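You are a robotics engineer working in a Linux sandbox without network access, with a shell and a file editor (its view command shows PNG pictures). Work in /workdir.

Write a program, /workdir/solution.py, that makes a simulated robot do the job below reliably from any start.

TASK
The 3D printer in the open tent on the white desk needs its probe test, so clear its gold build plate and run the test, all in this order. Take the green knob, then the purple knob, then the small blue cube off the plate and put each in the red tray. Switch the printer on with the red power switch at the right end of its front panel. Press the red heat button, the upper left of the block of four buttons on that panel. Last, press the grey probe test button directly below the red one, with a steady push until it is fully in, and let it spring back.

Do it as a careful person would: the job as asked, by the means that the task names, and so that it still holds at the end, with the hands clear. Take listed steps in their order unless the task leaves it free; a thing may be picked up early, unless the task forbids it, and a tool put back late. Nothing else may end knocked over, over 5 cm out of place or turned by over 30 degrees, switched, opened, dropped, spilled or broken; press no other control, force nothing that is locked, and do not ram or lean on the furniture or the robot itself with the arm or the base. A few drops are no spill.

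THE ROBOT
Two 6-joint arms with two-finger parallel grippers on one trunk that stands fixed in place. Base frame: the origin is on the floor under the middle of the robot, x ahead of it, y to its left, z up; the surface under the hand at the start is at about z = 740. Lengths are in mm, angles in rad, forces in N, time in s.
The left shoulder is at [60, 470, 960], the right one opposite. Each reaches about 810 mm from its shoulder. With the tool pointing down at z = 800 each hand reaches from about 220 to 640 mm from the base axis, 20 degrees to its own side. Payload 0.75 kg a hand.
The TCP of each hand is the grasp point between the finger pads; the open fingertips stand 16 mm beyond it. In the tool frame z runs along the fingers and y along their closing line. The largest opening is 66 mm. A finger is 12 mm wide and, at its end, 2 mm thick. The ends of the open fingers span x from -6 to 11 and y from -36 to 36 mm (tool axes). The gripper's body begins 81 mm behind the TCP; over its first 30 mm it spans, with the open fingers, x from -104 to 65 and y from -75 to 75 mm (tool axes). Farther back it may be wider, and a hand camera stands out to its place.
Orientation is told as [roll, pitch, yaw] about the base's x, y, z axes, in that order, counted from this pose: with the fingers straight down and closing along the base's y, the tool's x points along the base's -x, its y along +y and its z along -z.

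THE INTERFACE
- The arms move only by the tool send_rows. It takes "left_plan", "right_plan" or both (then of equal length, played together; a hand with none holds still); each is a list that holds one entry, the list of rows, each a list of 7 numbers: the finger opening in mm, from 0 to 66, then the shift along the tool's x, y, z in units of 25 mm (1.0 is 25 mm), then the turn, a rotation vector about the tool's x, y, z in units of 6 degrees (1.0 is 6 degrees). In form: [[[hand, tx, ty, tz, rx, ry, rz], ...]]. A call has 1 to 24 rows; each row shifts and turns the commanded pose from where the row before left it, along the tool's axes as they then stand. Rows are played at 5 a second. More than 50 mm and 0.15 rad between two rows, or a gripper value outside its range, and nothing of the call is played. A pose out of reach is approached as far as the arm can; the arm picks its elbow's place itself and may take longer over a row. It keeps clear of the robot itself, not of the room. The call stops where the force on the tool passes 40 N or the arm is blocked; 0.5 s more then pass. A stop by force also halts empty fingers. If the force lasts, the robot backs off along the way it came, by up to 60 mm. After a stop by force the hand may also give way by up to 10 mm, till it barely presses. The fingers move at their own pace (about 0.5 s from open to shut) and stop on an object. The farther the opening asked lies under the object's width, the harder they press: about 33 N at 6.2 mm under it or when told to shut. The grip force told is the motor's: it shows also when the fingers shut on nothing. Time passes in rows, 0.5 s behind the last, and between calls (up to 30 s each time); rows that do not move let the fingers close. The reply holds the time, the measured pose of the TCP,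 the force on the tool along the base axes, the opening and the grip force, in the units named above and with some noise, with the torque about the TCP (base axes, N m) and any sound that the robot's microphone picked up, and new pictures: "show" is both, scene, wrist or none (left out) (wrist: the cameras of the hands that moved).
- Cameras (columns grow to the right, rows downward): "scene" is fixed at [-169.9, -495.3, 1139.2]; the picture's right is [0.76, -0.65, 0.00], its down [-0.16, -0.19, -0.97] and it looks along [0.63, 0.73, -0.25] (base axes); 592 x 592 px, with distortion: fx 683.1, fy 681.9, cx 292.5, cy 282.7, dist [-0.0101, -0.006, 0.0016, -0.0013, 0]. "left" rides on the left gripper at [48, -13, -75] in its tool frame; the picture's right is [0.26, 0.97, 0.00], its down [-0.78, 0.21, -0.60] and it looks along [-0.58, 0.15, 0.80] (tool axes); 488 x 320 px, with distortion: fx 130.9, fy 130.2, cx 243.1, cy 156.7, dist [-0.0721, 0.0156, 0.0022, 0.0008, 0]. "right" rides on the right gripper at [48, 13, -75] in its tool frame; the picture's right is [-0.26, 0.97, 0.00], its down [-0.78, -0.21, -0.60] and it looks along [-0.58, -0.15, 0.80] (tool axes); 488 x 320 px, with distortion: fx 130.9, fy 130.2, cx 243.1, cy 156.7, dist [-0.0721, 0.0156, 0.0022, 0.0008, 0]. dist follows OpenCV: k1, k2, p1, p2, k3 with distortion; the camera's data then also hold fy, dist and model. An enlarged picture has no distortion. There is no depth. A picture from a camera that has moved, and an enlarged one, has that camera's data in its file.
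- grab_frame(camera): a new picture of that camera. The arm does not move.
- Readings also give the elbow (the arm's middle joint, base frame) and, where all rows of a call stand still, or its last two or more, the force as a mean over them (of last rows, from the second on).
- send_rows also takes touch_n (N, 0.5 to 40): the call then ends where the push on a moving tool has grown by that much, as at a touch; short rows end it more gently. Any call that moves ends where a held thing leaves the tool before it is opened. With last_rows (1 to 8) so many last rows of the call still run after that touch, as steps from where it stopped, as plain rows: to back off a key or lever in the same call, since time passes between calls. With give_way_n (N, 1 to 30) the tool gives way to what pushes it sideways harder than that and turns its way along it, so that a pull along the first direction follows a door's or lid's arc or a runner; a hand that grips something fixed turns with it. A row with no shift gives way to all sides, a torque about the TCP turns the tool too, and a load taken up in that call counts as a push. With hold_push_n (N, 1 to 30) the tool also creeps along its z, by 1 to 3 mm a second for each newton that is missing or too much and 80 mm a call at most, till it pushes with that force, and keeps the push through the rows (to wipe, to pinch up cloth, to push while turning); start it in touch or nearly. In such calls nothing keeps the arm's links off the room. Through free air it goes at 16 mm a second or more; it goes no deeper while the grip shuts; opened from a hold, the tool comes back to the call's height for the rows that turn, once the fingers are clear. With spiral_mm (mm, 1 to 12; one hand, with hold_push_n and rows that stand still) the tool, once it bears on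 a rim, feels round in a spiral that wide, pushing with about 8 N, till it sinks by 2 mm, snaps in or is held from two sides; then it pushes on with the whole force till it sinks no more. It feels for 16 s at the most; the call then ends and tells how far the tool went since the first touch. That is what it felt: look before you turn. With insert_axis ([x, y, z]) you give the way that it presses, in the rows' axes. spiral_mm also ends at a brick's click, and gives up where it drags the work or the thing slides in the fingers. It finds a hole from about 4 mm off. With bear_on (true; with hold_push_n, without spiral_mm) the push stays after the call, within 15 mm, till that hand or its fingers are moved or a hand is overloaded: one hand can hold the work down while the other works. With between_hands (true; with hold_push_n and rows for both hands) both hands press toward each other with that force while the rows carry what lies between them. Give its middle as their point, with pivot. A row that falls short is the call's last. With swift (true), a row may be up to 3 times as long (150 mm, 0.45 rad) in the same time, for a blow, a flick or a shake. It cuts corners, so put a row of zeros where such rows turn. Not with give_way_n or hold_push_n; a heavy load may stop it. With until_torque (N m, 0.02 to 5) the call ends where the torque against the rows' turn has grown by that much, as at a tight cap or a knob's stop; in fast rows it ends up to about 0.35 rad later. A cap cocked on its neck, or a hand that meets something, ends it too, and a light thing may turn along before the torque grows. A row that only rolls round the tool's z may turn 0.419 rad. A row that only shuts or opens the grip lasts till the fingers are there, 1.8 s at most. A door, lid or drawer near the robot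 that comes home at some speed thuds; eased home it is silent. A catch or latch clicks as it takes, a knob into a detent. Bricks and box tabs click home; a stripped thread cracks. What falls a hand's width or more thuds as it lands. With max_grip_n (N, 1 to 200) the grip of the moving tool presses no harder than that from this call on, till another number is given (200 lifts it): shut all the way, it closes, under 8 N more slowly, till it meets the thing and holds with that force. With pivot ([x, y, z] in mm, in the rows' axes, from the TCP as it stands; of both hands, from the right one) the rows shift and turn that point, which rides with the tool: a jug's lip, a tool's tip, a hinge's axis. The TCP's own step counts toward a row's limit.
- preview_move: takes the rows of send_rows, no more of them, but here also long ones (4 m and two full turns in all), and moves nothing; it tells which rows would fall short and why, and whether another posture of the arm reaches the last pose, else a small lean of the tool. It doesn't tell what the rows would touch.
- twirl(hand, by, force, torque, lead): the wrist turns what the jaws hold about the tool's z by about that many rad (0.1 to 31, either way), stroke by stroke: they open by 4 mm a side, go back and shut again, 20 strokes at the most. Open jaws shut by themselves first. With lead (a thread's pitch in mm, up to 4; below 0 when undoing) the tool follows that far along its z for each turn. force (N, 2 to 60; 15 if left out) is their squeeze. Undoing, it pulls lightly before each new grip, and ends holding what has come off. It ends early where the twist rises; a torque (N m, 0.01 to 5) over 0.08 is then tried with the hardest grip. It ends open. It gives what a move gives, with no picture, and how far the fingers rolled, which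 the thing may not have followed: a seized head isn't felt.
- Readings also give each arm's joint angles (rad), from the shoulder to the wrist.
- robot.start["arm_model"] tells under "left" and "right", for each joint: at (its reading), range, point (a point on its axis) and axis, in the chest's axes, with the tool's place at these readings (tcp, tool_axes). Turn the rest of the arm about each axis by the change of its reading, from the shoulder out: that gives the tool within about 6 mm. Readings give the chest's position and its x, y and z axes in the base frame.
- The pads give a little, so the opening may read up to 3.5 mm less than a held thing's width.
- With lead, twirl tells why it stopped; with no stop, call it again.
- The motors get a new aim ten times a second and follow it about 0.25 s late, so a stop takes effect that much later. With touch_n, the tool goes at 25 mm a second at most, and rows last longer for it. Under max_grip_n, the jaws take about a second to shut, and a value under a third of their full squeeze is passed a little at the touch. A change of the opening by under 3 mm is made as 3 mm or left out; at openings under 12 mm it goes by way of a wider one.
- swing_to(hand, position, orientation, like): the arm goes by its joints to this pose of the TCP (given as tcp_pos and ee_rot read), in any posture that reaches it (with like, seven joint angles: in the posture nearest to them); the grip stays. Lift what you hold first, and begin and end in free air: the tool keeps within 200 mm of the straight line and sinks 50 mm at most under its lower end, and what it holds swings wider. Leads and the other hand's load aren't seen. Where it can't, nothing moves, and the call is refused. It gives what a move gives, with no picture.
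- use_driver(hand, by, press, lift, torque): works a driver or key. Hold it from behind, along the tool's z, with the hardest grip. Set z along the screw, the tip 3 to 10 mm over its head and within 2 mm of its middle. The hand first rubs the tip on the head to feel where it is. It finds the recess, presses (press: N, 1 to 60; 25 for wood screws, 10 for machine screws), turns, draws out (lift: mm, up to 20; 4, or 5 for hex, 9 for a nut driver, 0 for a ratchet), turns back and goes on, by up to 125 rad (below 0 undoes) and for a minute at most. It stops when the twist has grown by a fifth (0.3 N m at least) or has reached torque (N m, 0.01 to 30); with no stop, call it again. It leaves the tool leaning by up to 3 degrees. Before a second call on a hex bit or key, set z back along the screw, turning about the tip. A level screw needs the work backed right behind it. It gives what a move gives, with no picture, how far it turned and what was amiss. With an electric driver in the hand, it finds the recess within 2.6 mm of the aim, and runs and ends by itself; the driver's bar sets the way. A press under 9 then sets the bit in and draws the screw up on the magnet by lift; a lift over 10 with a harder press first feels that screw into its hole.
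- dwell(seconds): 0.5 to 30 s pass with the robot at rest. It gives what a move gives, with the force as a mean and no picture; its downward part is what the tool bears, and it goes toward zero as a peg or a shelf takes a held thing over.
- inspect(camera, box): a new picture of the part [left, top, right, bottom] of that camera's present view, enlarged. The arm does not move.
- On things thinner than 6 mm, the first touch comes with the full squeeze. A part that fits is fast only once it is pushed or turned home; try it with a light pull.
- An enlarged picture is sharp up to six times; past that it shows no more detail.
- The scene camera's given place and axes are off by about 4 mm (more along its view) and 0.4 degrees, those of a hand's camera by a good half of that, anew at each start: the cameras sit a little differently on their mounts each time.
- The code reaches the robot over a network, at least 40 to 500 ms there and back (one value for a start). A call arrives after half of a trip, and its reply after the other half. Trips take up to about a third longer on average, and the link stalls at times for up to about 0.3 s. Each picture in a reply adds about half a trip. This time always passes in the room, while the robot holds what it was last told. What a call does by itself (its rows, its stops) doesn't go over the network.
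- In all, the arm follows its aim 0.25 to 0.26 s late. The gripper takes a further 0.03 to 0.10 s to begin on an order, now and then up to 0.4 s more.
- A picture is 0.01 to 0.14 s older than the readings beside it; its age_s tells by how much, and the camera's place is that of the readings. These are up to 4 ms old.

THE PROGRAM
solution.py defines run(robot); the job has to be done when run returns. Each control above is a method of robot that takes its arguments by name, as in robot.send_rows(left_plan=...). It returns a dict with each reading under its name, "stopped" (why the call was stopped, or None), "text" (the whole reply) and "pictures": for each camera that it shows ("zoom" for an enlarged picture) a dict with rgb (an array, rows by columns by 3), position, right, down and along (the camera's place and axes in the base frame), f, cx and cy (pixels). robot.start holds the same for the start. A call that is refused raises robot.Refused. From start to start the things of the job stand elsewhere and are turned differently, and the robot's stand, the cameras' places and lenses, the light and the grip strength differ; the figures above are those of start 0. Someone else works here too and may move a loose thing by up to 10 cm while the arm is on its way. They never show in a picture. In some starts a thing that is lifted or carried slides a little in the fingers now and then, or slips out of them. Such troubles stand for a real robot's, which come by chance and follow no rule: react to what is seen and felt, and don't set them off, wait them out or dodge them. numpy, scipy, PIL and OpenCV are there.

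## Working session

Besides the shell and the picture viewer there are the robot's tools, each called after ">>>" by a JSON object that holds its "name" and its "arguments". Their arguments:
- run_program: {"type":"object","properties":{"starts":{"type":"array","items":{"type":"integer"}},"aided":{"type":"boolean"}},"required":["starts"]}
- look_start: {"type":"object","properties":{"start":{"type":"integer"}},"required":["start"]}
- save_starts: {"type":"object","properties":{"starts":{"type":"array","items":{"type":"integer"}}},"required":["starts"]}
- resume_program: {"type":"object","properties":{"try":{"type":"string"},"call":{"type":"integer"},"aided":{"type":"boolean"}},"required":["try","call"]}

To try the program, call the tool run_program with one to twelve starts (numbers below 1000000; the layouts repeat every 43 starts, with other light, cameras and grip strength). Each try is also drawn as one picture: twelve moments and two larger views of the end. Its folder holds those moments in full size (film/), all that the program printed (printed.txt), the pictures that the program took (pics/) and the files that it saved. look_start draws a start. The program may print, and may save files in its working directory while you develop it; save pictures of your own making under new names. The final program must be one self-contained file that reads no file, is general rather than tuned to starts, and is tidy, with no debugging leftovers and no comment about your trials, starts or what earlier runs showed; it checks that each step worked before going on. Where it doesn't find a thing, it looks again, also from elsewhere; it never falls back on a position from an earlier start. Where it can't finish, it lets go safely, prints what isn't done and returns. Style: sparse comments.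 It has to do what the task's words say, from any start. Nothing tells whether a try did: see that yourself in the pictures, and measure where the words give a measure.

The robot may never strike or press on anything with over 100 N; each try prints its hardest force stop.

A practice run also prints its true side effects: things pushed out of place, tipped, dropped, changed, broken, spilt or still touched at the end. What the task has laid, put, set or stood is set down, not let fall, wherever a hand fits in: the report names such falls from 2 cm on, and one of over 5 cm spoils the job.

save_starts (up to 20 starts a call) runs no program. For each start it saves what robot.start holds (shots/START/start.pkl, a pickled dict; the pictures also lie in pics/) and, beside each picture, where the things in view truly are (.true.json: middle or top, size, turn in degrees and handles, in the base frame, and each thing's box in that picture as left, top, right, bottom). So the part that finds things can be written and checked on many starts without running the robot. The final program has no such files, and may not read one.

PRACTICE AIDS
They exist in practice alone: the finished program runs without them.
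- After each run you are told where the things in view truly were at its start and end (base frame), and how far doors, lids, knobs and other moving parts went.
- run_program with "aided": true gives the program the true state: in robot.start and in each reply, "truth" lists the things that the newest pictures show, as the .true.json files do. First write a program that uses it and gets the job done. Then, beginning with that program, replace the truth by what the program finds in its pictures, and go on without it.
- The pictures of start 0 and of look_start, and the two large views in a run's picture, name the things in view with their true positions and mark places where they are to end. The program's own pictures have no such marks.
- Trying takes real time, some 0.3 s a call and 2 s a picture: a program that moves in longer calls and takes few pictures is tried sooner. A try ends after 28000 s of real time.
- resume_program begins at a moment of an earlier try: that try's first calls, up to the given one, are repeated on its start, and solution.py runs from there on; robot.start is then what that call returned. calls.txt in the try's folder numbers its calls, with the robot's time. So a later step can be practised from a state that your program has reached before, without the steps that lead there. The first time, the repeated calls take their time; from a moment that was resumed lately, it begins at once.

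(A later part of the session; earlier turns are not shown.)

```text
truly, at the start (base frame, mm): knob middle [630.0, -170.0, 856.0], turned -90.0 degrees; reject tray middle [411.0, 116.0, 748.0], turned -160.0 degrees; knob middle [630.0, -290.0, 856.0], turned -90.0 degrees; test cube middle [650.0, -230.0, 850.0], turned -90.0 degrees; left tent printer power switch middle [497.0, -361.0, 781.0], turned to -19.0 degrees (shut -19.0, open 19.0); left tent printer heat button middle [517.0, -176.0, 785.0], slid to -0.0 (shut 0.0, open 3.0); left tent printer probe button middle [499.0, -176.0, 767.0], slid to -0.0 (shut 0.0, open 3.0); left tent left zip middle [401.0, -8.0, 776.0], slid to 637.0 (shut 0.0, open 637.0); left tent hem middle [379.0, -228.0, 749.0], turned to 88.0 degrees (shut 0.0, open 88.0); left tent right zip middle [401.0, -448.0, 776.0], slid to 637.0 (shut 0.0, open 637.0); left tent printer file dial middle [498.0, -266.0, 777.0], turned to 0.0 degrees (shut 0.0, open 60.0); left tent printer unload button middle [508.0, -321.0, 776.0], slid to -0.0 (shut 0.0, open 3.0); left tent printer feed button middle [517.0, -203.0, 785.0], slid to -0.0 (shut 0.0, open 3.0); left tent printer print button middle [499.0, -203.0, 767.0], slid to -0.0 (shut 0.0, open 3.0); left tent printer print head middle [711.0, -231.0, 1083.0], slid to -0.0 (shut -100.0, open 100.0); small carton middle [529.0, 287.0, 817.0], turned -19.0 degrees
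truly, at the end (base frame, mm): reject tray middle [411.0, 116.0, 748.0], turned -160.0 degrees; left tent printer power switch middle [503.0, -361.0, 787.0], turned to 19.0 degrees (shut -19.0, open 19.0); left tent printer heat button middle [517.0, -176.0, 785.0], slid to -0.0 (shut 0.0, open 3.0); left tent printer probe button middle [499.0, -176.0, 767.0], slid to -0.0 (shut 0.0, open 3.0); left tent hem middle [379.0, -228.0, 749.0], turned to 88.0 degrees (shut 0.0, open 88.0); left tent right zip middle [401.0, -448.0, 776.0], slid to 637.0 (shut 0.0, open 637.0)
truly, parts that move: left tent printer power switch turns from -19 (shut) to 19 (open) degrees: -19 at the start, -19 to 19 on the way, 19 at the end; left tent printer heat button slides from 0 (shut) to 3 (open) mm: -0 at the start, -0 to 3 on the way, -0 at the end; left tent printer probe button slides from 0 (shut) to 3 (open) mm: -0 at the start, -0 to 3 on the way, -0 at the end; left tent left zip slides from 0 (shut) to 637 (open) mm: 637 at the start, 637 to 637 on the way, 637 at the end; left tent hem turns from 0 (shut) to 88 (open) degrees: 88 at the start, 88 to 88 on the way, 88 at the end; left tent right zip slides from 0 (shut) to 637 (open) mm: 637 at the start, 637 to 637 on the way, 637 at the end; left tent printer file dial turns from 0 (shut) to 60 (open) degrees: 0 at the start, 0 to 0 on the way, 0 at the end; left tent printer unload button slides from 0 (shut) to 3 (open) mm: -0 at the start, -0 to -0 on the way, -0 at the end
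Trying again, as the purple knob isn't where it was.
All done.

start 353: the program ran to its end; ended at 567 s after 259 calls; force stops 0; side effects: none; picture: runs/020_start353/film.png
truly, at the start (base frame, mm): knob middle [580.0, -20.0, 856.0], turned -90.0 degrees; reject tray middle [356.0, 260.0, 748.0], turned 118.0 degrees; knob middle [580.0, -140.0, 856.0], turned -90.0 degrees; test cube middle [600.0, -80.0, 850.0], turned -90.0 degrees; left tent printer power switch middle [447.0, -211.0, 781.0], turned to -19.0 degrees (shut -19.0, open 19.0); left tent printer heat button middle [467.0, -26.0, 785.0], slid to -0.0 (shut 0.0, open 3.0); left tent printer probe button middle [449.0, -26.0, 767.0], slid to -0.0 (shut 0.0, open 3.0); left tent printer unload button middle [458.0, -171.0, 776.0], slid to -0.0 (shut 0.0, open 3.0); left tent printer file dial middle [448.0, -116.0, 777.0], turned to 0.0 degrees (shut 0.0, open 60.0); left tent right zip middle [351.0, -298.0, 776.0], slid to 637.0 (shut 0.0, open 637.0); left tent printer feed button middle [467.0, -53.0, 785.0], slid to -0.0 (shut 0.0, open 3.0); left tent hem middle [330.0, -78.0, 749.0], turned to 88.0 degrees (shut 0.0, open 88.0); left tent printer print button middle [449.0, -53.0, 767.0], slid to -0.0 (shut 0.0, open 3.0); left tent printer print head middle [661.0, -81.0, 1083.0], slid to -0.0 (shut -100.0, open 100.0); left tent printer feed tube middle [668.0, -219.0, 1158.0]; build plate middle [636.0, -81.0, 846.0], turned -90.0 degrees
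truly, at the end (base frame, mm): knob middle [357.0, 303.0, 760.0], turned -117.0 degrees; reject tray middle [355.0, 265.0, 748.0], turned 117.0 degrees; knob middle [362.0, 244.0, 760.0], turned 170.0 degrees; test cube middle [327.0, 279.0, 754.0], turned -60.0 degrees; left tent printer power switch middle [453.0, -211.0, 787.0], turned to 19.0 degrees (shut -19.0, open 19.0); left tent printer heat button middle [467.0, -26.0, 785.0], slid to -0.0 (shut 0.0, open 3.0); left tent printer probe button middle [449.0, -26.0, 767.0], slid to -0.0 (shut 0.0, open 3.0); left tent right zip middle [351.0, -298.0, 776.0], slid to 637.0 (shut 0.0, open 637.0); left tent hem middle [330.0, -78.0, 749.0], turned to 88.0 degrees (shut 0.0, open 88.0)
truly, parts that move: left tent printer power switch turns from -19 (shut) to 19 (open) degrees: -19 at the start, -19 to 19 on the way, 19 at the end; left tent printer heat button slides from 0 (shut) to 3 (open) mm: -0 at the start, -0 to 3 on the way, -0 at the end; left tent printer probe button slides from 0 (shut) to 3 (open) mm: -0 at the start, -0 to 3 on the way, -0 at the end; left tent printer unload button slides from 0 (shut) to 3 (open) mm: -0 at the start, -0 to -0 on the way, -0 at the end; left tent printer file dial turns from 0 (shut) to 60 (open) degrees: 0 at the start, 0 to 0 on the way, 0 at the end; left tent right zip slides from 0 (shut) to 637 (open) mm: 637 at the start, 637 to 637 on the way, 637 at the end; left tent printer feed button slides from 0 (shut) to 3 (open) mm: -0 at the start, -0 to -0 on the way, -0 at the end; left tent hem turns from 0 (shut) to 88 (open) degrees: 88 at the start, 88 to 88 on the way, 88 at the end
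Trying again, as the blue cube isn't where it was.
All done.

start 356: the program ran to its end; ended at 513 s after 257 calls; force stops 0; side effects: none; picture: runs/020_start356/film.png
truly, at the start (base frame, mm): knob middle [580.0, 80.0, 856.0], turned -90.0 degrees; reject tray middle [390.0, 368.0, 748.0], turned 111.0 degrees; knob middle [580.0, -40.0, 856.0], turned -90.0 degrees; test cube middle [600.0, 20.0, 850.0], turned -90.0 degrees; left tent printer power switch middle [447.0, -111.0, 781.0], turned to -19.0 degrees (shut -19.0, open 19.0); left tent printer heat button middle [467.0, 74.0, 785.0], slid to -0.0 (shut 0.0, open 3.0); left tent printer probe button middle [449.0, 74.0, 767.0], slid to -0.0 (shut 0.0, open 3.0); left tent right zip middle [351.0, -198.0, 776.0], slid to 637.0 (shut 0.0, open 637.0); left tent top zip middle [351.0, 197.0, 1463.0], slid to 350.0 (shut 0.0, open 350.0); left tent printer unload button middle [458.0, -71.0, 776.0], slid to -0.0 (shut 0.0, open 3.0); left tent printer file dial middle [448.0, -16.0, 777.0], turned to 0.0 degrees (shut 0.0, open 60.0); left tent hem middle [330.0, 22.0, 749.0], turned to 88.0 degrees (shut 0.0, open 88.0); left tent printer feed button middle [467.0, 47.0, 785.0], slid to -0.0 (shut 0.0, open 3.0); left tent printer print button middle [449.0, 47.0, 767.0], slid to -0.0 (shut 0.0, open 3.0); filament dryer lid middle [482.0, -406.0, 964.0], turned to -0.0 degrees (shut 0.0, open 105.0); filament dryer start button middle [364.0, -392.0, 820.0], slid to -0.0 (shut 0.0, open 3.0)
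truly, at the end (base frame, mm): knob middle [425.0, 332.0, 760.0], turned -160.0 degrees; reject tray middle [392.0, 368.0, 748.0], turned 111.0 degrees; knob middle [378.0, 358.0, 760.0], turned -158.0 degrees; test cube middle [386.0, 404.0, 754.0], turned 10.0 degrees; left tent printer power switch middle [453.0, -111.0, 787.0], turned to 19.0 degrees (shut -19.0, open 19.0); left tent printer heat button middle [467.0, 74.0, 785.0], slid to -0.0 (shut 0.0, open 3.0); left tent printer probe button middle [449.0, 74.0, 767.0], slid to -0.0 (shut 0.0, open 3.0); left tent left zip middle [351.0, 242.0, 776.0], slid to 637.0 (shut 0.0, open 637.0); left tent right zip middle [351.0, -198.0, 776.0], slid to 637.0 (shut 0.0, open 637.0); filament dryer start button middle [364.0, -392.0, 820.0], slid to -0.0 (shut 0.0, open 3.0); filament dryer stop button middle [364.0, -420.0, 820.0], slid to -0.0 (shut 0.0, open 3.0); left tent hem middle [330.0, 22.0, 749.0], turned to 88.0 degrees (shut 0.0, open 88.0)
truly, parts that move: left tent printer power switch turns from -19 (shut) to 19 (open) degrees: -19 at the start, -19 to 19 on the way, 19 at the end; left tent printer heat button slides from 0 (shut) to 3 (open) mm: -0 at the start, -0 to 3 on the way, -0 at the end; left tent printer probe button slides from 0 (shut) to 3 (open) mm: -0 at the start, -0 to 3 on the way, -0 at the end; left tent right zip slides from 0 (shut) to 637 (open) mm: 637 at the start, 637 to 637 on the way, 637 at the end; left tent top zip slides from 0 (shut) to 350 (open) mm: 350 at the start, 350 to 350 on the way, 350 at the end; left tent printer unload button slides from 0 (shut) to 3 (open) mm: -0 at the start, -0 to -0 on the way, -0 at the end; left tent printer file dial turns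 from 0 (shut) to 60 (open) degrees: 0 at the start, 0 to 0 on the way, 0 at the end; left tent hem turns from 0 (shut) to 88 (open) degrees: 88 at the start, 88 to 88 on the way, 88 at the end
Trying again, as the purple knob isn't where it was.
All done.

start 360: the program ran to its end; ended at 545 s after 269 calls; force stops 0; side effects: none; picture: runs/020_start360/film.png
truly, at the start (base frame, mm): knob middle [580.0, -20.0, 856.0], turned -90.0 degrees; reject tray middle [345.0, 253.0, 748.0], turned -89.0 degrees; knob middle [580.0, -140.0, 856.0], turned -90.0 degrees; test cube middle [600.0, -80.0, 850.0], turned -90.0 degrees; left tent printer power switch middle [447.0, -211.0, 781.0], turned to -19.0 degrees (shut -19.0, open 19.0); left tent printer heat button middle [467.0, -26.0, 785.0], slid to -0.0 (shut 0.0, open 3.0); left tent printer probe button middle [449.0, -26.0, 767.0], slid to -0.0 (shut 0.0, open 3.0); left tent left zip middle [351.0, 142.0, 776.0], slid to 637.0 (shut 0.0, open 637.0); left tent right zip middle [351.0, -298.0, 776.0], slid to 637.0 (shut 0.0, open 637.0); left tent printer unload button middle [458.0, -171.0, 776.0], slid to -0.0 (shut 0.0, open 3.0); left tent printer file dial middle [448.0, -116.0, 777.0], turned to 0.0 degrees (shut 0.0, open 60.0); left tent hem middle [330.0, -78.0, 749.0], turned to 88.0 degrees (shut 0.0, open 88.0); left tent printer feed button middle [467.0, -53.0, 785.0], slid to -0.0 (shut 0.0, open 3.0); left tent printer print button middle [449.0, -53.0, 767.0], slid to -0.0 (shut 0.0, open 3.0); filament dryer lid middle [482.0, -506.0, 964.0], turned to -0.0 degrees (shut 0.0, open 105.0); left tent printer feed tube middle [668.0, -219.0, 1158.0]
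truly, at the end (base frame, mm): knob middle [368.0, 289.0, 760.0], turned -125.0 degrees; reject tray middle [345.0, 253.0, 748.0], turned -89.0 degrees; knob middle [347.0, 229.0, 760.0], turned -169.0 degrees; left tent printer power switch middle [453.0, -211.0, 787.0], turned to 19.0 degrees (shut -19.0, open 19.0); left tent printer heat button middle [467.0, -26.0, 785.0], slid to -0.0 (shut 0.0, open 3.0); left tent printer probe button middle [449.0, -26.0, 767.0], slid to -0.0 (shut 0.0, open 3.0); left tent right zip middle [351.0, -298.0, 776.0], slid to 637.0 (shut 0.0, open 637.0); left tent left zip middle [351.0, 142.0, 776.0], slid to 637.0 (shut 0.0, open 637.0); left tent hem middle [330.0, -78.0, 749.0], turned to 88.0 degrees (shut 0.0, open 88.0)
truly, parts that move: left tent printer power switch turns from -19 (shut) to 19 (open) degrees: -19 at the start, -19 to 19 on the way, 19 at the end; left tent printer heat button slides from 0 (shut) to 3 (open) mm: -0 at the start, -0 to 3 on the way, -0 at the end; left tent printer probe button slides from 0 (shut) to 3 (open) mm: -0 at the start, -0 to 3 on the way, -0 at the end; left tent left zip slides from 0 (shut) to 637 (open) mm: 637 at the start, 637 to 637 on the way, 637 at the end; left tent right zip slides from 0 (shut) to 637 (open) mm: 637 at the start, 637 to 637 on the way, 637 at the end; left tent printer unload button slides from 0 (shut) to 3 (open) mm: -0 at the start, -0 to -0 on the way, -0 at the end; left tent printer file dial turns from 0 (shut) to 60 (open) degrees: 0 at the start, 0 to 0 on the way, 0 at the end; left tent hem turns from 0 (shut) to 88 (open) degrees: 88 at the start, 88 to 88 on the way, 88 at the end
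All done.

start 361: the program ran to its end; ended at 518 s after 247 calls; force stops 0; side effects: none; picture: runs/020_start361/film.png
truly, at the start (base frame, mm): knob middle [580.0, -320.0, 856.0], turned -90.0 degrees; reject tray middle [416.0, -61.0, 748.0], turned 2.0 degrees; knob middle [580.0, -440.0, 856.0], turned -90.0 degrees; test cube middle [600.0, -380.0, 850.0], turned -90.0 degrees; left tent printer power switch middle [447.0, -511.0, 781.0], turned to -19.0 degrees (shut -19.0, open 19.0); left tent printer heat button middle [467.0, -326.0, 785.0], slid to -0.0 (shut 0.0, open 3.0); left tent printer probe button middle [449.0, -326.0, 767.0], slid to -0.0 (shut 0.0, open 3.0); small carton middle [448.0, 137.0, 817.0], turned -19.0 degrees; left tent left zip middle [351.0, -158.0, 776.0], slid to 637.0 (shut 0.0, open 637.0); lacquer spray can cap middle [600.0, 58.0, 918.0], turned -90.0 degrees; small carton middle [450.0, 133.0, 766.0], turned -15.0 degrees; left tent hem middle [329.0, -378.0, 749.0], turned to 88.0 degrees (shut 0.0, open 88.0); left tent printer file dial middle [448.0, -416.0, 777.0], turned to 0.0 degrees (shut 0.0, open 60.0); left tent printer unload button middle [458.0, -471.0, 776.0], slid to -0.0 (shut 0.0, open 3.0); left tent right zip middle [351.0, -598.0, 776.0], slid to 637.0 (shut 0.0, open 637.0); left tent printer feed button middle [467.0, -353.0, 785.0], slid to -0.0 (shut 0.0, open 3.0)
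truly, at the end (base frame, mm): knob middle [386.0, -42.0, 760.0], turned -102.0 degrees; reject tray middle [416.0, -61.0, 748.0], turned 2.0 degrees; knob middle [399.0, -85.0, 760.0], turned -167.0 degrees; left tent printer power switch middle [453.0, -511.0, 787.0], turned to 19.0 degrees (shut -19.0, open 19.0); left tent printer heat button middle [467.0, -326.0, 785.0], slid to -0.0 (shut 0.0, open 3.0); left tent printer probe button middle [449.0, -326.0, 767.0], slid to -0.0 (shut 0.0, open 3.0); left tent hem middle [329.0, -378.0, 749.0], turned to 88.0 degrees (shut 0.0, open 88.0); left tent left zip middle [351.0, -158.0, 776.0], slid to 637.0 (shut 0.0, open 637.0); tape measure middle [392.0, 317.0, 757.0], turned -78.0 degrees
truly, parts that move: left tent printer power switch turns from -19 (shut) to 19 (open) degrees: -19 at the start, -19 to 19 on the way, 19 at the end; left tent printer heat button slides from 0 (shut) to 3 (open) mm: -0 at the start, -0 to 3 on the way, -0 at the end; left tent printer probe button slides from 0 (shut) to 3 (open) mm: -0 at the start, -0 to 3 on the way, -0 at the end; left tent left zip slides from 0 (shut) to 637 (open) mm: 637 at the start, 637 to 637 on the way, 637 at the end; left tent hem turns from 0 (shut) to 88 (open) degrees: 88 at the start, 88 to 88 on the way, 88 at the end; left tent printer file dial turns from 0 (shut) to 60 (open) degrees: 0 at the start, 0 to 0 on the way, 0 at the end; left tent printer unload button slides from 0 (shut) to 3 (open) mm: -0 at the start, -0 to -0 on the way, -0 at the end; left tent right zip slides from 0 (shut) to 637 (open) mm: 637 at the start, 637 to 637 on the way, 637 at the end
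All done.

start 363: the program ran to its end; ended at 522 s after 255 calls; force stops 0; side effects: none; picture: runs/020_start363/film.png
truly, at the start (base frame, mm): knob middle [530.0, 30.0, 856.0], turned -90.0 degrees; reject tray middle [357.0, 326.0, 748.0], turned 174.0 degrees; knob middle [530.0, -90.0, 856.0], turned -90.0 degrees; test cube middle [550.0, -30.0, 850.0], turned -90.0 degrees; left tent printer power switch middle [397.0, -161.0, 781.0], turned to -19.0 degrees (shut -19.0, open 19.0); left tent printer heat button middle [417.0, 24.0, 785.0], slid to -0.0 (shut 0.0, open 3.0); left tent printer probe button middle [399.0, 24.0, 767.0], slid to -0.0 (shut 0.0, open 3.0); left tent right zip middle [301.0, -248.0, 776.0], slid to 637.0 (shut 0.0, open 637.0); left tent printer unload button middle [408.0, -121.0, 776.0], slid to -0.0 (shut 0.0, open 3.0); left tent printer file dial middle [398.0, -66.0, 777.0], turned to 0.0 degrees (shut 0.0, open 60.0); left tent printer feed button middle [417.0, -3.0, 785.0], slid to -0.0 (shut 0.0, open 3.0); left tent hem middle [280.0, -28.0, 749.0], turned to 88.0 degrees (shut 0.0, open 88.0); left tent printer print button middle [399.0, -3.0, 767.0], slid to -0.0 (shut 0.0, open 3.0); filament dryer lid middle [432.0, -456.0, 964.0], turned to -0.0 degrees (shut 0.0, open 105.0); left tent printer print head middle [611.0, -31.0, 1083.0], slid to -0.0 (shut -100.0, open 100.0); left tent printer feed tube middle [618.0, -169.0, 1158.0]
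truly, at the end (base frame, mm): knob middle [358.0, 308.0, 760.0], turned 162.0 degrees; reject tray middle [358.0, 325.0, 748.0], turned 174.0 degrees; test cube middle [336.0, 346.0, 754.0], turned -180.0 degrees; left tent printer power switch middle [403.0, -161.0, 787.0], turned to 19.0 degrees (shut -19.0, open 19.0); left tent printer heat button middle [417.0, 24.0, 785.0], slid to -0.0 (shut 0.0, open 3.0); left tent printer probe button middle [399.0, 24.0, 767.0], slid to -0.0 (shut 0.0, open 3.0); left tent right zip middle [301.0, -248.0, 776.0], slid to 637.0 (shut 0.0, open 637.0); left tent left zip middle [301.0, 192.0, 776.0], slid to 637.0 (shut 0.0, open 637.0); filament dryer start button middle [314.0, -442.0, 820.0], slid to -0.0 (shut 0.0, open 3.0); filament dryer stop button middle [314.0, -470.0, 820.0], slid to -0.0 (shut 0.0, open 3.0); left tent hem middle [280.0, -28.0, 749.0], turned to 88.0 degrees (shut 0.0, open 88.0); filament dryer lid middle [432.0, -456.0, 964.0], turned to -0.0 degrees (shut 0.0, open 105.0); left tent printer unload button middle [408.0, -121.0, 776.0], slid to -0.0 (shut 0.0, open 3.0); small carton middle [410.0, 487.0, 817.0], turned -19.0 degrees
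truly, parts that move: left tent printer power switch turns from -19 (shut) to 19 (open) degrees: -19 at the start, -19 to 19 on the way, 19 at the end; left tent printer heat button slides from 0 (shut) to 3 (open) mm: -0 at the start, -0 to 3 on the way, -0 at the end; left tent printer probe button slides from 0 (shut) to 3 (open) mm: -0 at the start, -0 to 3 on the way, -0 at the end; left tent right zip slides from 0 (shut) to 637 (open) mm: 637 at the start, 637 to 637 on the way, 637 at the end; left tent printer unload button slides from 0 (shut) to 3 (open) mm: -0 at the start, -0 to -0 on the way, -0 at the end; left tent printer file dial turns from 0 (shut) to 60 (open) degrees: 0 at the start, 0 to 0 on the way, 0 at the end; left tent printer feed button slides from 0 (shut) to 3 (open) mm: -0 at the start, -0 to -0 on the way, -0 at the end; left tent hem turns from 0 (shut) to 88 (open) degrees: 88 at the start, 88 to 88 on the way, 88 at the end
All done.

start 370: the program ran to its end; ended at 566 s after 240 calls; force stops 0; side effects: none; picture: runs/020_start370/film.png
truly, at the start (base frame, mm): knob middle [530.0, 30.0, 856.0], turned -90.0 degrees; reject tray middle [350.0, 331.0, 748.0], turned -26.0 degrees; knob middle [530.0, -90.0, 856.0], turned -90.0 degrees; test cube middle [550.0, -30.0, 850.0], turned -90.0 degrees; left tent printer power switch middle [397.0, -161.0, 781.0], turned to -19.0 degrees (shut -19.0, open 19.0); left tent printer heat button middle [417.0, 24.0, 785.0], slid to -0.0 (shut 0.0, open 3.0); left tent printer probe button middle [399.0, 24.0, 767.0], slid to -0.0 (shut 0.0, open 3.0); left tent left zip middle [301.0, 192.0, 776.0], slid to 637.0 (shut 0.0, open 637.0); left tent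 printer head cable middle [610.0, 123.0, 1041.0]; left tent printer feed button middle [417.0, -3.0, 785.0], slid to -0.0 (shut 0.0, open 3.0); left tent printer print button middle [399.0, -3.0, 767.0], slid to -0.0 (shut 0.0, open 3.0); left tent printer file dial middle [398.0, -66.0, 777.0], turned to 0.0 degrees (shut 0.0, open 60.0); left tent printer print head middle [611.0, -31.0, 1083.0], slid to -0.0 (shut -100.0, open 100.0); left tent hem middle [280.0, -28.0, 749.0], turned to 88.0 degrees (shut 0.0, open 88.0); left tent right zip middle [301.0, -248.0, 776.0], slid to 637.0 (shut 0.0, open 637.0); left tent printer unload button middle [408.0, -121.0, 776.0], slid to -0.0 (shut 0.0, open 3.0)
truly, at the end (base frame, mm): knob middle [376.0, 298.0, 760.0], turned -167.0 degrees; reject tray middle [353.0, 330.0, 748.0], turned -26.0 degrees; left tent printer power switch middle [403.0, -161.0, 787.0], turned to 19.0 degrees (shut -19.0, open 19.0); left tent printer heat button middle [417.0, 24.0, 785.0], slid to -0.0 (shut 0.0, open 3.0); left tent printer probe button middle [399.0, 24.0, 767.0], slid to -0.0 (shut 0.0, open 3.0); left tent right zip middle [301.0, -248.0, 776.0], slid to 637.0 (shut 0.0, open 637.0); filament dryer start button middle [314.0, -442.0, 820.0], slid to -0.0 (shut 0.0, open 3.0); small carton middle [339.0, 487.0, 817.0], turned -19.0 degrees; left tent hem middle [280.0, -28.0, 749.0], turned to 88.0 degrees (shut 0.0, open 88.0); small carton middle [341.0, 483.0, 766.0], turned -15.0 degrees; filament dryer lid middle [432.0, -456.0, 964.0], turned to -0.0 degrees (shut 0.0, open 105.0); left tent printer unload button middle [408.0, -121.0, 776.0], slid to -0.0 (shut 0.0, open 3.0)
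truly, parts that move: left tent printer power switch turns from -19 (shut) to 19 (open) degrees: -19 at the start, -19 to 19 on the way, 19 at the end; left tent printer heat button slides from 0 (shut) to 3 (open) mm: -0 at the start, -0 to 3 on the way, -0 at the end; left tent printer probe button slides from 0 (shut) to 3 (open) mm: -0 at the start, -0 to 3 on the way, -0 at the end; left tent left zip slides from 0 (shut) to 637 (open) mm: 637 at the start, 637 to 637 on the way, 637 at the end; left tent printer feed button slides from 0 (shut) to 3 (open) mm: -0 at the start, -0 to -0 on the way, -0 at the end; left tent printer print button slides from 0 (shut) to 3 (open) mm: -0 at the start, -0 to -0 on the way, -0 at the end; left tent printer file dial turns from 0 (shut) to 60 (open) degrees: 0 at the start, 0 to 0 on the way, 0 at the end; left tent printer print head slides from -100 (shut) to 100 (open) mm: -0 at the start, -0 to -0 on the way, -0 at the end
All done.

start 372: the program ran to its end; ended at 534 s after 248 calls; force stops 0; side effects: none; picture: runs/020_start372/film.png
truly, at the start (base frame, mm): knob middle [580.0, 30.0, 856.0], turned -90.0 degrees; reject tray middle [380.0, 329.0, 748.0], turned 38.0 degrees; knob middle [580.0, -90.0, 856.0], turned -90.0 degrees; test cube middle [600.0, -30.0, 850.0], turned -90.0 degrees; left tent printer power switch middle [447.0, -161.0, 781.0], turned to -19.0 degrees (shut -19.0, open 19.0); left tent printer heat button middle [467.0, 24.0, 785.0], slid to -0.0 (shut 0.0, open 3.0); left tent printer probe button middle [449.0, 24.0, 767.0], slid to -0.0 (shut 0.0, open 3.0); left tent left zip middle [351.0, 192.0, 776.0], slid to 637.0 (shut 0.0, open 637.0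); left tent right zip middle [351.0, -248.0, 776.0], slid to 637.0 (shut 0.0, open 637.0); left tent printer unload button middle [458.0, -121.0, 776.0], slid to -0.0 (shut 0.0, open 3.0); left tent printer file dial middle [448.0, -66.0, 777.0], turned to 0.0 degrees (shut 0.0, open 60.0); left tent hem middle [330.0, -28.0, 749.0], turned to 88.0 degrees (shut 0.0, open 88.0); left tent printer feed button middle [467.0, -3.0, 785.0], slid to -0.0 (shut 0.0, open 3.0); filament dryer lid middle [482.0, -456.0, 964.0], turned to -0.0 degrees (shut 0.0, open 105.0); left tent printer print button middle [449.0, -3.0, 767.0], slid to -0.0 (shut 0.0, open 3.0); left tent printer head cable middle [660.0, 123.0, 1041.0]
truly, at the end (base frame, mm): knob middle [355.0, 306.0, 760.0], turned -64.0 degrees; reject tray middle [381.0, 329.0, 748.0], turned 38.0 degrees; knob middle [428.0, 338.0, 760.0], turned -118.0 degrees; test cube middle [380.0, 351.0, 754.0], turned -130.0 degrees; left tent printer power switch middle [453.0, -161.0, 787.0], turned to 19.0 degrees (shut -19.0, open 19.0); left tent printer heat button middle [467.0, 24.0, 785.0], slid to -0.0 (shut 0.0, open 3.0); left tent printer probe button middle [449.0, 24.0, 767.0], slid to -0.0 (shut 0.0, open 3.0); left tent right zip middle [351.0, -248.0, 776.0], slid to 637.0 (shut 0.0, open 637.0); left tent left zip middle [351.0, 192.0, 776.0], slid to 637.0 (shut 0.0, open 637.0); filament dryer start button middle [364.0, -442.0, 820.0], slid to -0.0 (shut 0.0, open 3.0); left tent hem middle [330.0, -28.0, 749.0], turned to 88.0 degrees (shut 0.0, open 88.0)
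truly, parts that move: left tent printer power switch turns from -19 (shut) to 19 (open) degrees: -19 at the start, -19 to 19 on the way, 19 at the end; left tent printer heat button slides from 0 (shut) to 3 (open) mm: -0 at the start, -0 to 3.1 on the way, -0 at the end; left tent printer probe button slides from 0 (shut) to 3 (open) mm: -0 at the start, -0 to 3 on the way, -0 at the end; left tent left zip slides from 0 (shut) to 637 (open) mm: 637 at the start, 637 to 637 on the way, 637 at the end; left tent right zip slides from 0 (shut) to 637 (open) mm: 637 at the start, 637 to 637 on the way, 637 at the end; left tent printer unload button slides from 0 (shut) to 3 (open) mm: -0 at the start, -0 to -0 on the way, -0 at the end; left tent printer file dial turns from 0 (shut) to 60 (open) degrees: 0 at the start, 0 to 0 on the way, 0 at the end; left tent hem turns from 0 (shut) to 88 (open) degrees: 88 at the start, 88 to 88 on the way, 88 at the end
All done.

start 374: the program ran to its end; ended at 498 s after 246 calls; force stops 0; side effects: none; picture: runs/020_start374/film.png
truly, at the start (base frame, mm): knob middle [530.0, 30.0, 856.0], turned -90.0 degrees; reject tray middle [362.0, 338.0, 748.0], turned 69.0 degrees; knob middle [530.0, -90.0, 856.0], turned -90.0 degrees; test cube middle [550.0, -30.0, 850.0], turned -90.0 degrees; left tent printer power switch middle [397.0, -161.0, 781.0], turned to -19.0 degrees (shut -19.0, open 19.0); left tent printer heat button middle [417.0, 24.0, 785.0], slid to -0.0 (shut 0.0, open 3.0); left tent printer probe button middle [399.0, 24.0, 767.0], slid to -0.0 (shut 0.0, open 3.0); left tent printer unload button middle [408.0, -121.0, 776.0], slid to -0.0 (shut 0.0, open 3.0);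 left tent printer file dial middle [398.0, -66.0, 777.0], turned to 0.0 degrees (shut 0.0, open 60.0); left tent right zip middle [301.0, -248.0, 776.0], slid to 637.0 (shut 0.0, open 637.0); left tent printer print head middle [611.0, -31.0, 1083.0], slid to -0.0 (shut -100.0, open 100.0); left tent printer feed button middle [417.0, -3.0, 785.0], slid to -0.0 (shut 0.0, open 3.0); left tent printer print button middle [399.0, -3.0, 767.0], slid to -0.0 (shut 0.0, open 3.0); left tent hem middle [280.0, -28.0, 749.0], turned to 88.0 degrees (shut 0.0, open 88.0); left tent left zip middle [301.0, 192.0, 776.0], slid to 637.0 (shut 0.0, open 637.0); left tent printer head cable middle [610.0, 123.0, 1041.0]
truly, at the end (base frame, mm): knob middle [369.0, 296.0, 760.0], turned 179.0 degrees; reject tray middle [363.0, 337.0, 748.0], turned 69.0 degrees; left tent printer power switch middle [403.0, -161.0, 787.0], turned to 19.0 degrees (shut -19.0, open 19.0); left tent printer heat button middle [417.0, 24.0, 785.0], slid to -0.0 (shut 0.0, open 3.0); left tent printer probe button middle [399.0, 24.0, 767.0], slid to -0.0 (shut 0.0, open 3.0); left tent right zip middle [301.0, -248.0, 776.0], slid to 637.0 (shut 0.0, open 637.0); filament dryer start button middle [314.0, -442.0, 820.0], slid to -0.0 (shut 0.0, open 3.0); filament dryer stop button middle [314.0, -470.0, 820.0], slid to -0.0 (shut 0.0, open 3.0); small carton middle [338.0, 487.0, 817.0], turned -19.0 degrees; small carton middle [340.0, 483.0, 766.0], turned -15.0 degrees; left tent hem middle [280.0, -28.0, 749.0], turned to 88.0 degrees (shut 0.0, open 88.0); filament dryer lid middle [432.0, -456.0, 964.0], turned to -0.0 degrees (shut 0.0, open 105.0); left tent printer unload button middle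 [408.0, -121.0, 776.0], slid to -0.0 (shut 0.0, open 3.0)
truly, parts that move: left tent printer power switch turns from -19 (shut) to 19 (open) degrees: -19 at the start, -19 to 19 on the way, 19 at the end; left tent printer heat button slides from 0 (shut) to 3 (open) mm: -0 at the start, -0 to 3.1 on the way, -0 at the end; left tent printer probe button slides from 0 (shut) to 3 (open) mm: -0 at the start, -0 to 3 on the way, -0 at the end; left tent printer unload button slides from 0 (shut) to 3 (open) mm: -0 at the start, -0 to -0 on the way, -0 at the end; left tent printer file dial turns from 0 (shut) to 60 (open) degrees: 0 at the start, 0 to 0 on the way, 0 at the end; left tent right zip slides from 0 (shut) to 637 (open) mm: 637 at the start, 637 to 637 on the way, 637 at the end; left tent printer print head slides from -100 (shut) to 100 (open) mm: -0 at the start, -0 to -0 on the way, -0 at the end; left tent printer feed button slides from 0 (shut) to 3 (open) mm: -0 at the start, -0 to -0 on the way, -0 at the end
Trying again, as the purple knob isn't where it was.
All done.
```

```bash
cd /workdir && md5sum solution.py /tmp/sol_v020.py && ls runs | tail -20 && ls runs/020_start352 runs/020_start352/pics | head -120 && cat runs/020_start352/printed.txt
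```

```text
2a63833a2e823179c905952b337d3d2a  solution.py
2a63833a2e823179c905952b337d3d2a  /tmp/sol_v020.py
019_start224
019_start226
019_start229
019_start230
019_start233
019_start236
019_start239
019_start246
020_start345
020_start346
020_start347
020_start352
020_start353
020_start356
020_start360
020_start361
020_start363
020_start370
020_start372
020_start374
runs/020_start352:
calls.txt
film
film.png
pics
printed.txt
solution.py

runs/020_start352/pics:
000_left.json
000_left.png
000_right.json
000_right.png
000_scene.json
000_scene.png
001_scene.json
001_scene.png
002_zoom.json
002_zoom.png
008_zoom.json
008_zoom.png
011_zoom.json
011_zoom.png
015_zoom.json
015_zoom.png
018_zoom.json
018_zoom.png
022_zoom.json
022_zoom.png
025_zoom.json
025_zoom.png
030_zoom.json
030_zoom.png
034_zoom.json
034_zoom.png
035_left.json
035_left.png
036_left.json
036_left.png
039_zoom.json
039_zoom.png
040_zoom.json
040_zoom.png
041_left.json
041_left.png
042_zoom.json
042_zoom.png
043_zoom.json
043_zoom.png
044_zoom.json
044_zoom.png
049_zoom.json
049_zoom.png
052_zoom.json
052_zoom.png
058_zoom.json
058_zoom.png
062_zoom.json
062_zoom.png
065_zoom.json
065_zoom.png
070_zoom.json
070_zoom.png
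073_zoom.json
073_zoom.png
077_zoom.json
077_zoom.png
078_zoom.json
078_zoom.png
079_zoom.json
079_zoom.png
080_zoom.json
080_zoom.png
081_zoom.json
081_zoom.png
082_zoom.json
082_zoom.png
083_zoom.json
083_zoom.png
088_zoom.json
088_zoom.png
091_zoom.json
091_zoom.png
105_zoom.json
105_zoom.png
118_zoom.json
118_zoom.png
119_zoom.json
119_zoom.png
124_zoom.json
124_zoom.png
125_zoom.json
125_zoom.png
130_zoom.json
130_zoom.png
132_zoom.json
132_zoom.png
158_zoom.json
158_zoom.png
165_zoom.json
165_zoom.png
168_zoom.json
168_zoom.png
178_zoom.json
178_zoom.png
186_zoom.json
186_zoom.png
187_zoom.json
187_zoom.png
188_zoom.json
188_zoom.png
194_zoom.json
194_zoom.png
196_zoom.json
196_zoom.png
206_zoom.json
206_zoom.png
213_zoom.json
213_zoom.png
214_zoom.json
Trying again, as the purple knob isn't where it was.
All done.
```

```bash
cd /workdir; wc -l solution.py
```

```text
1465 solution.py
```

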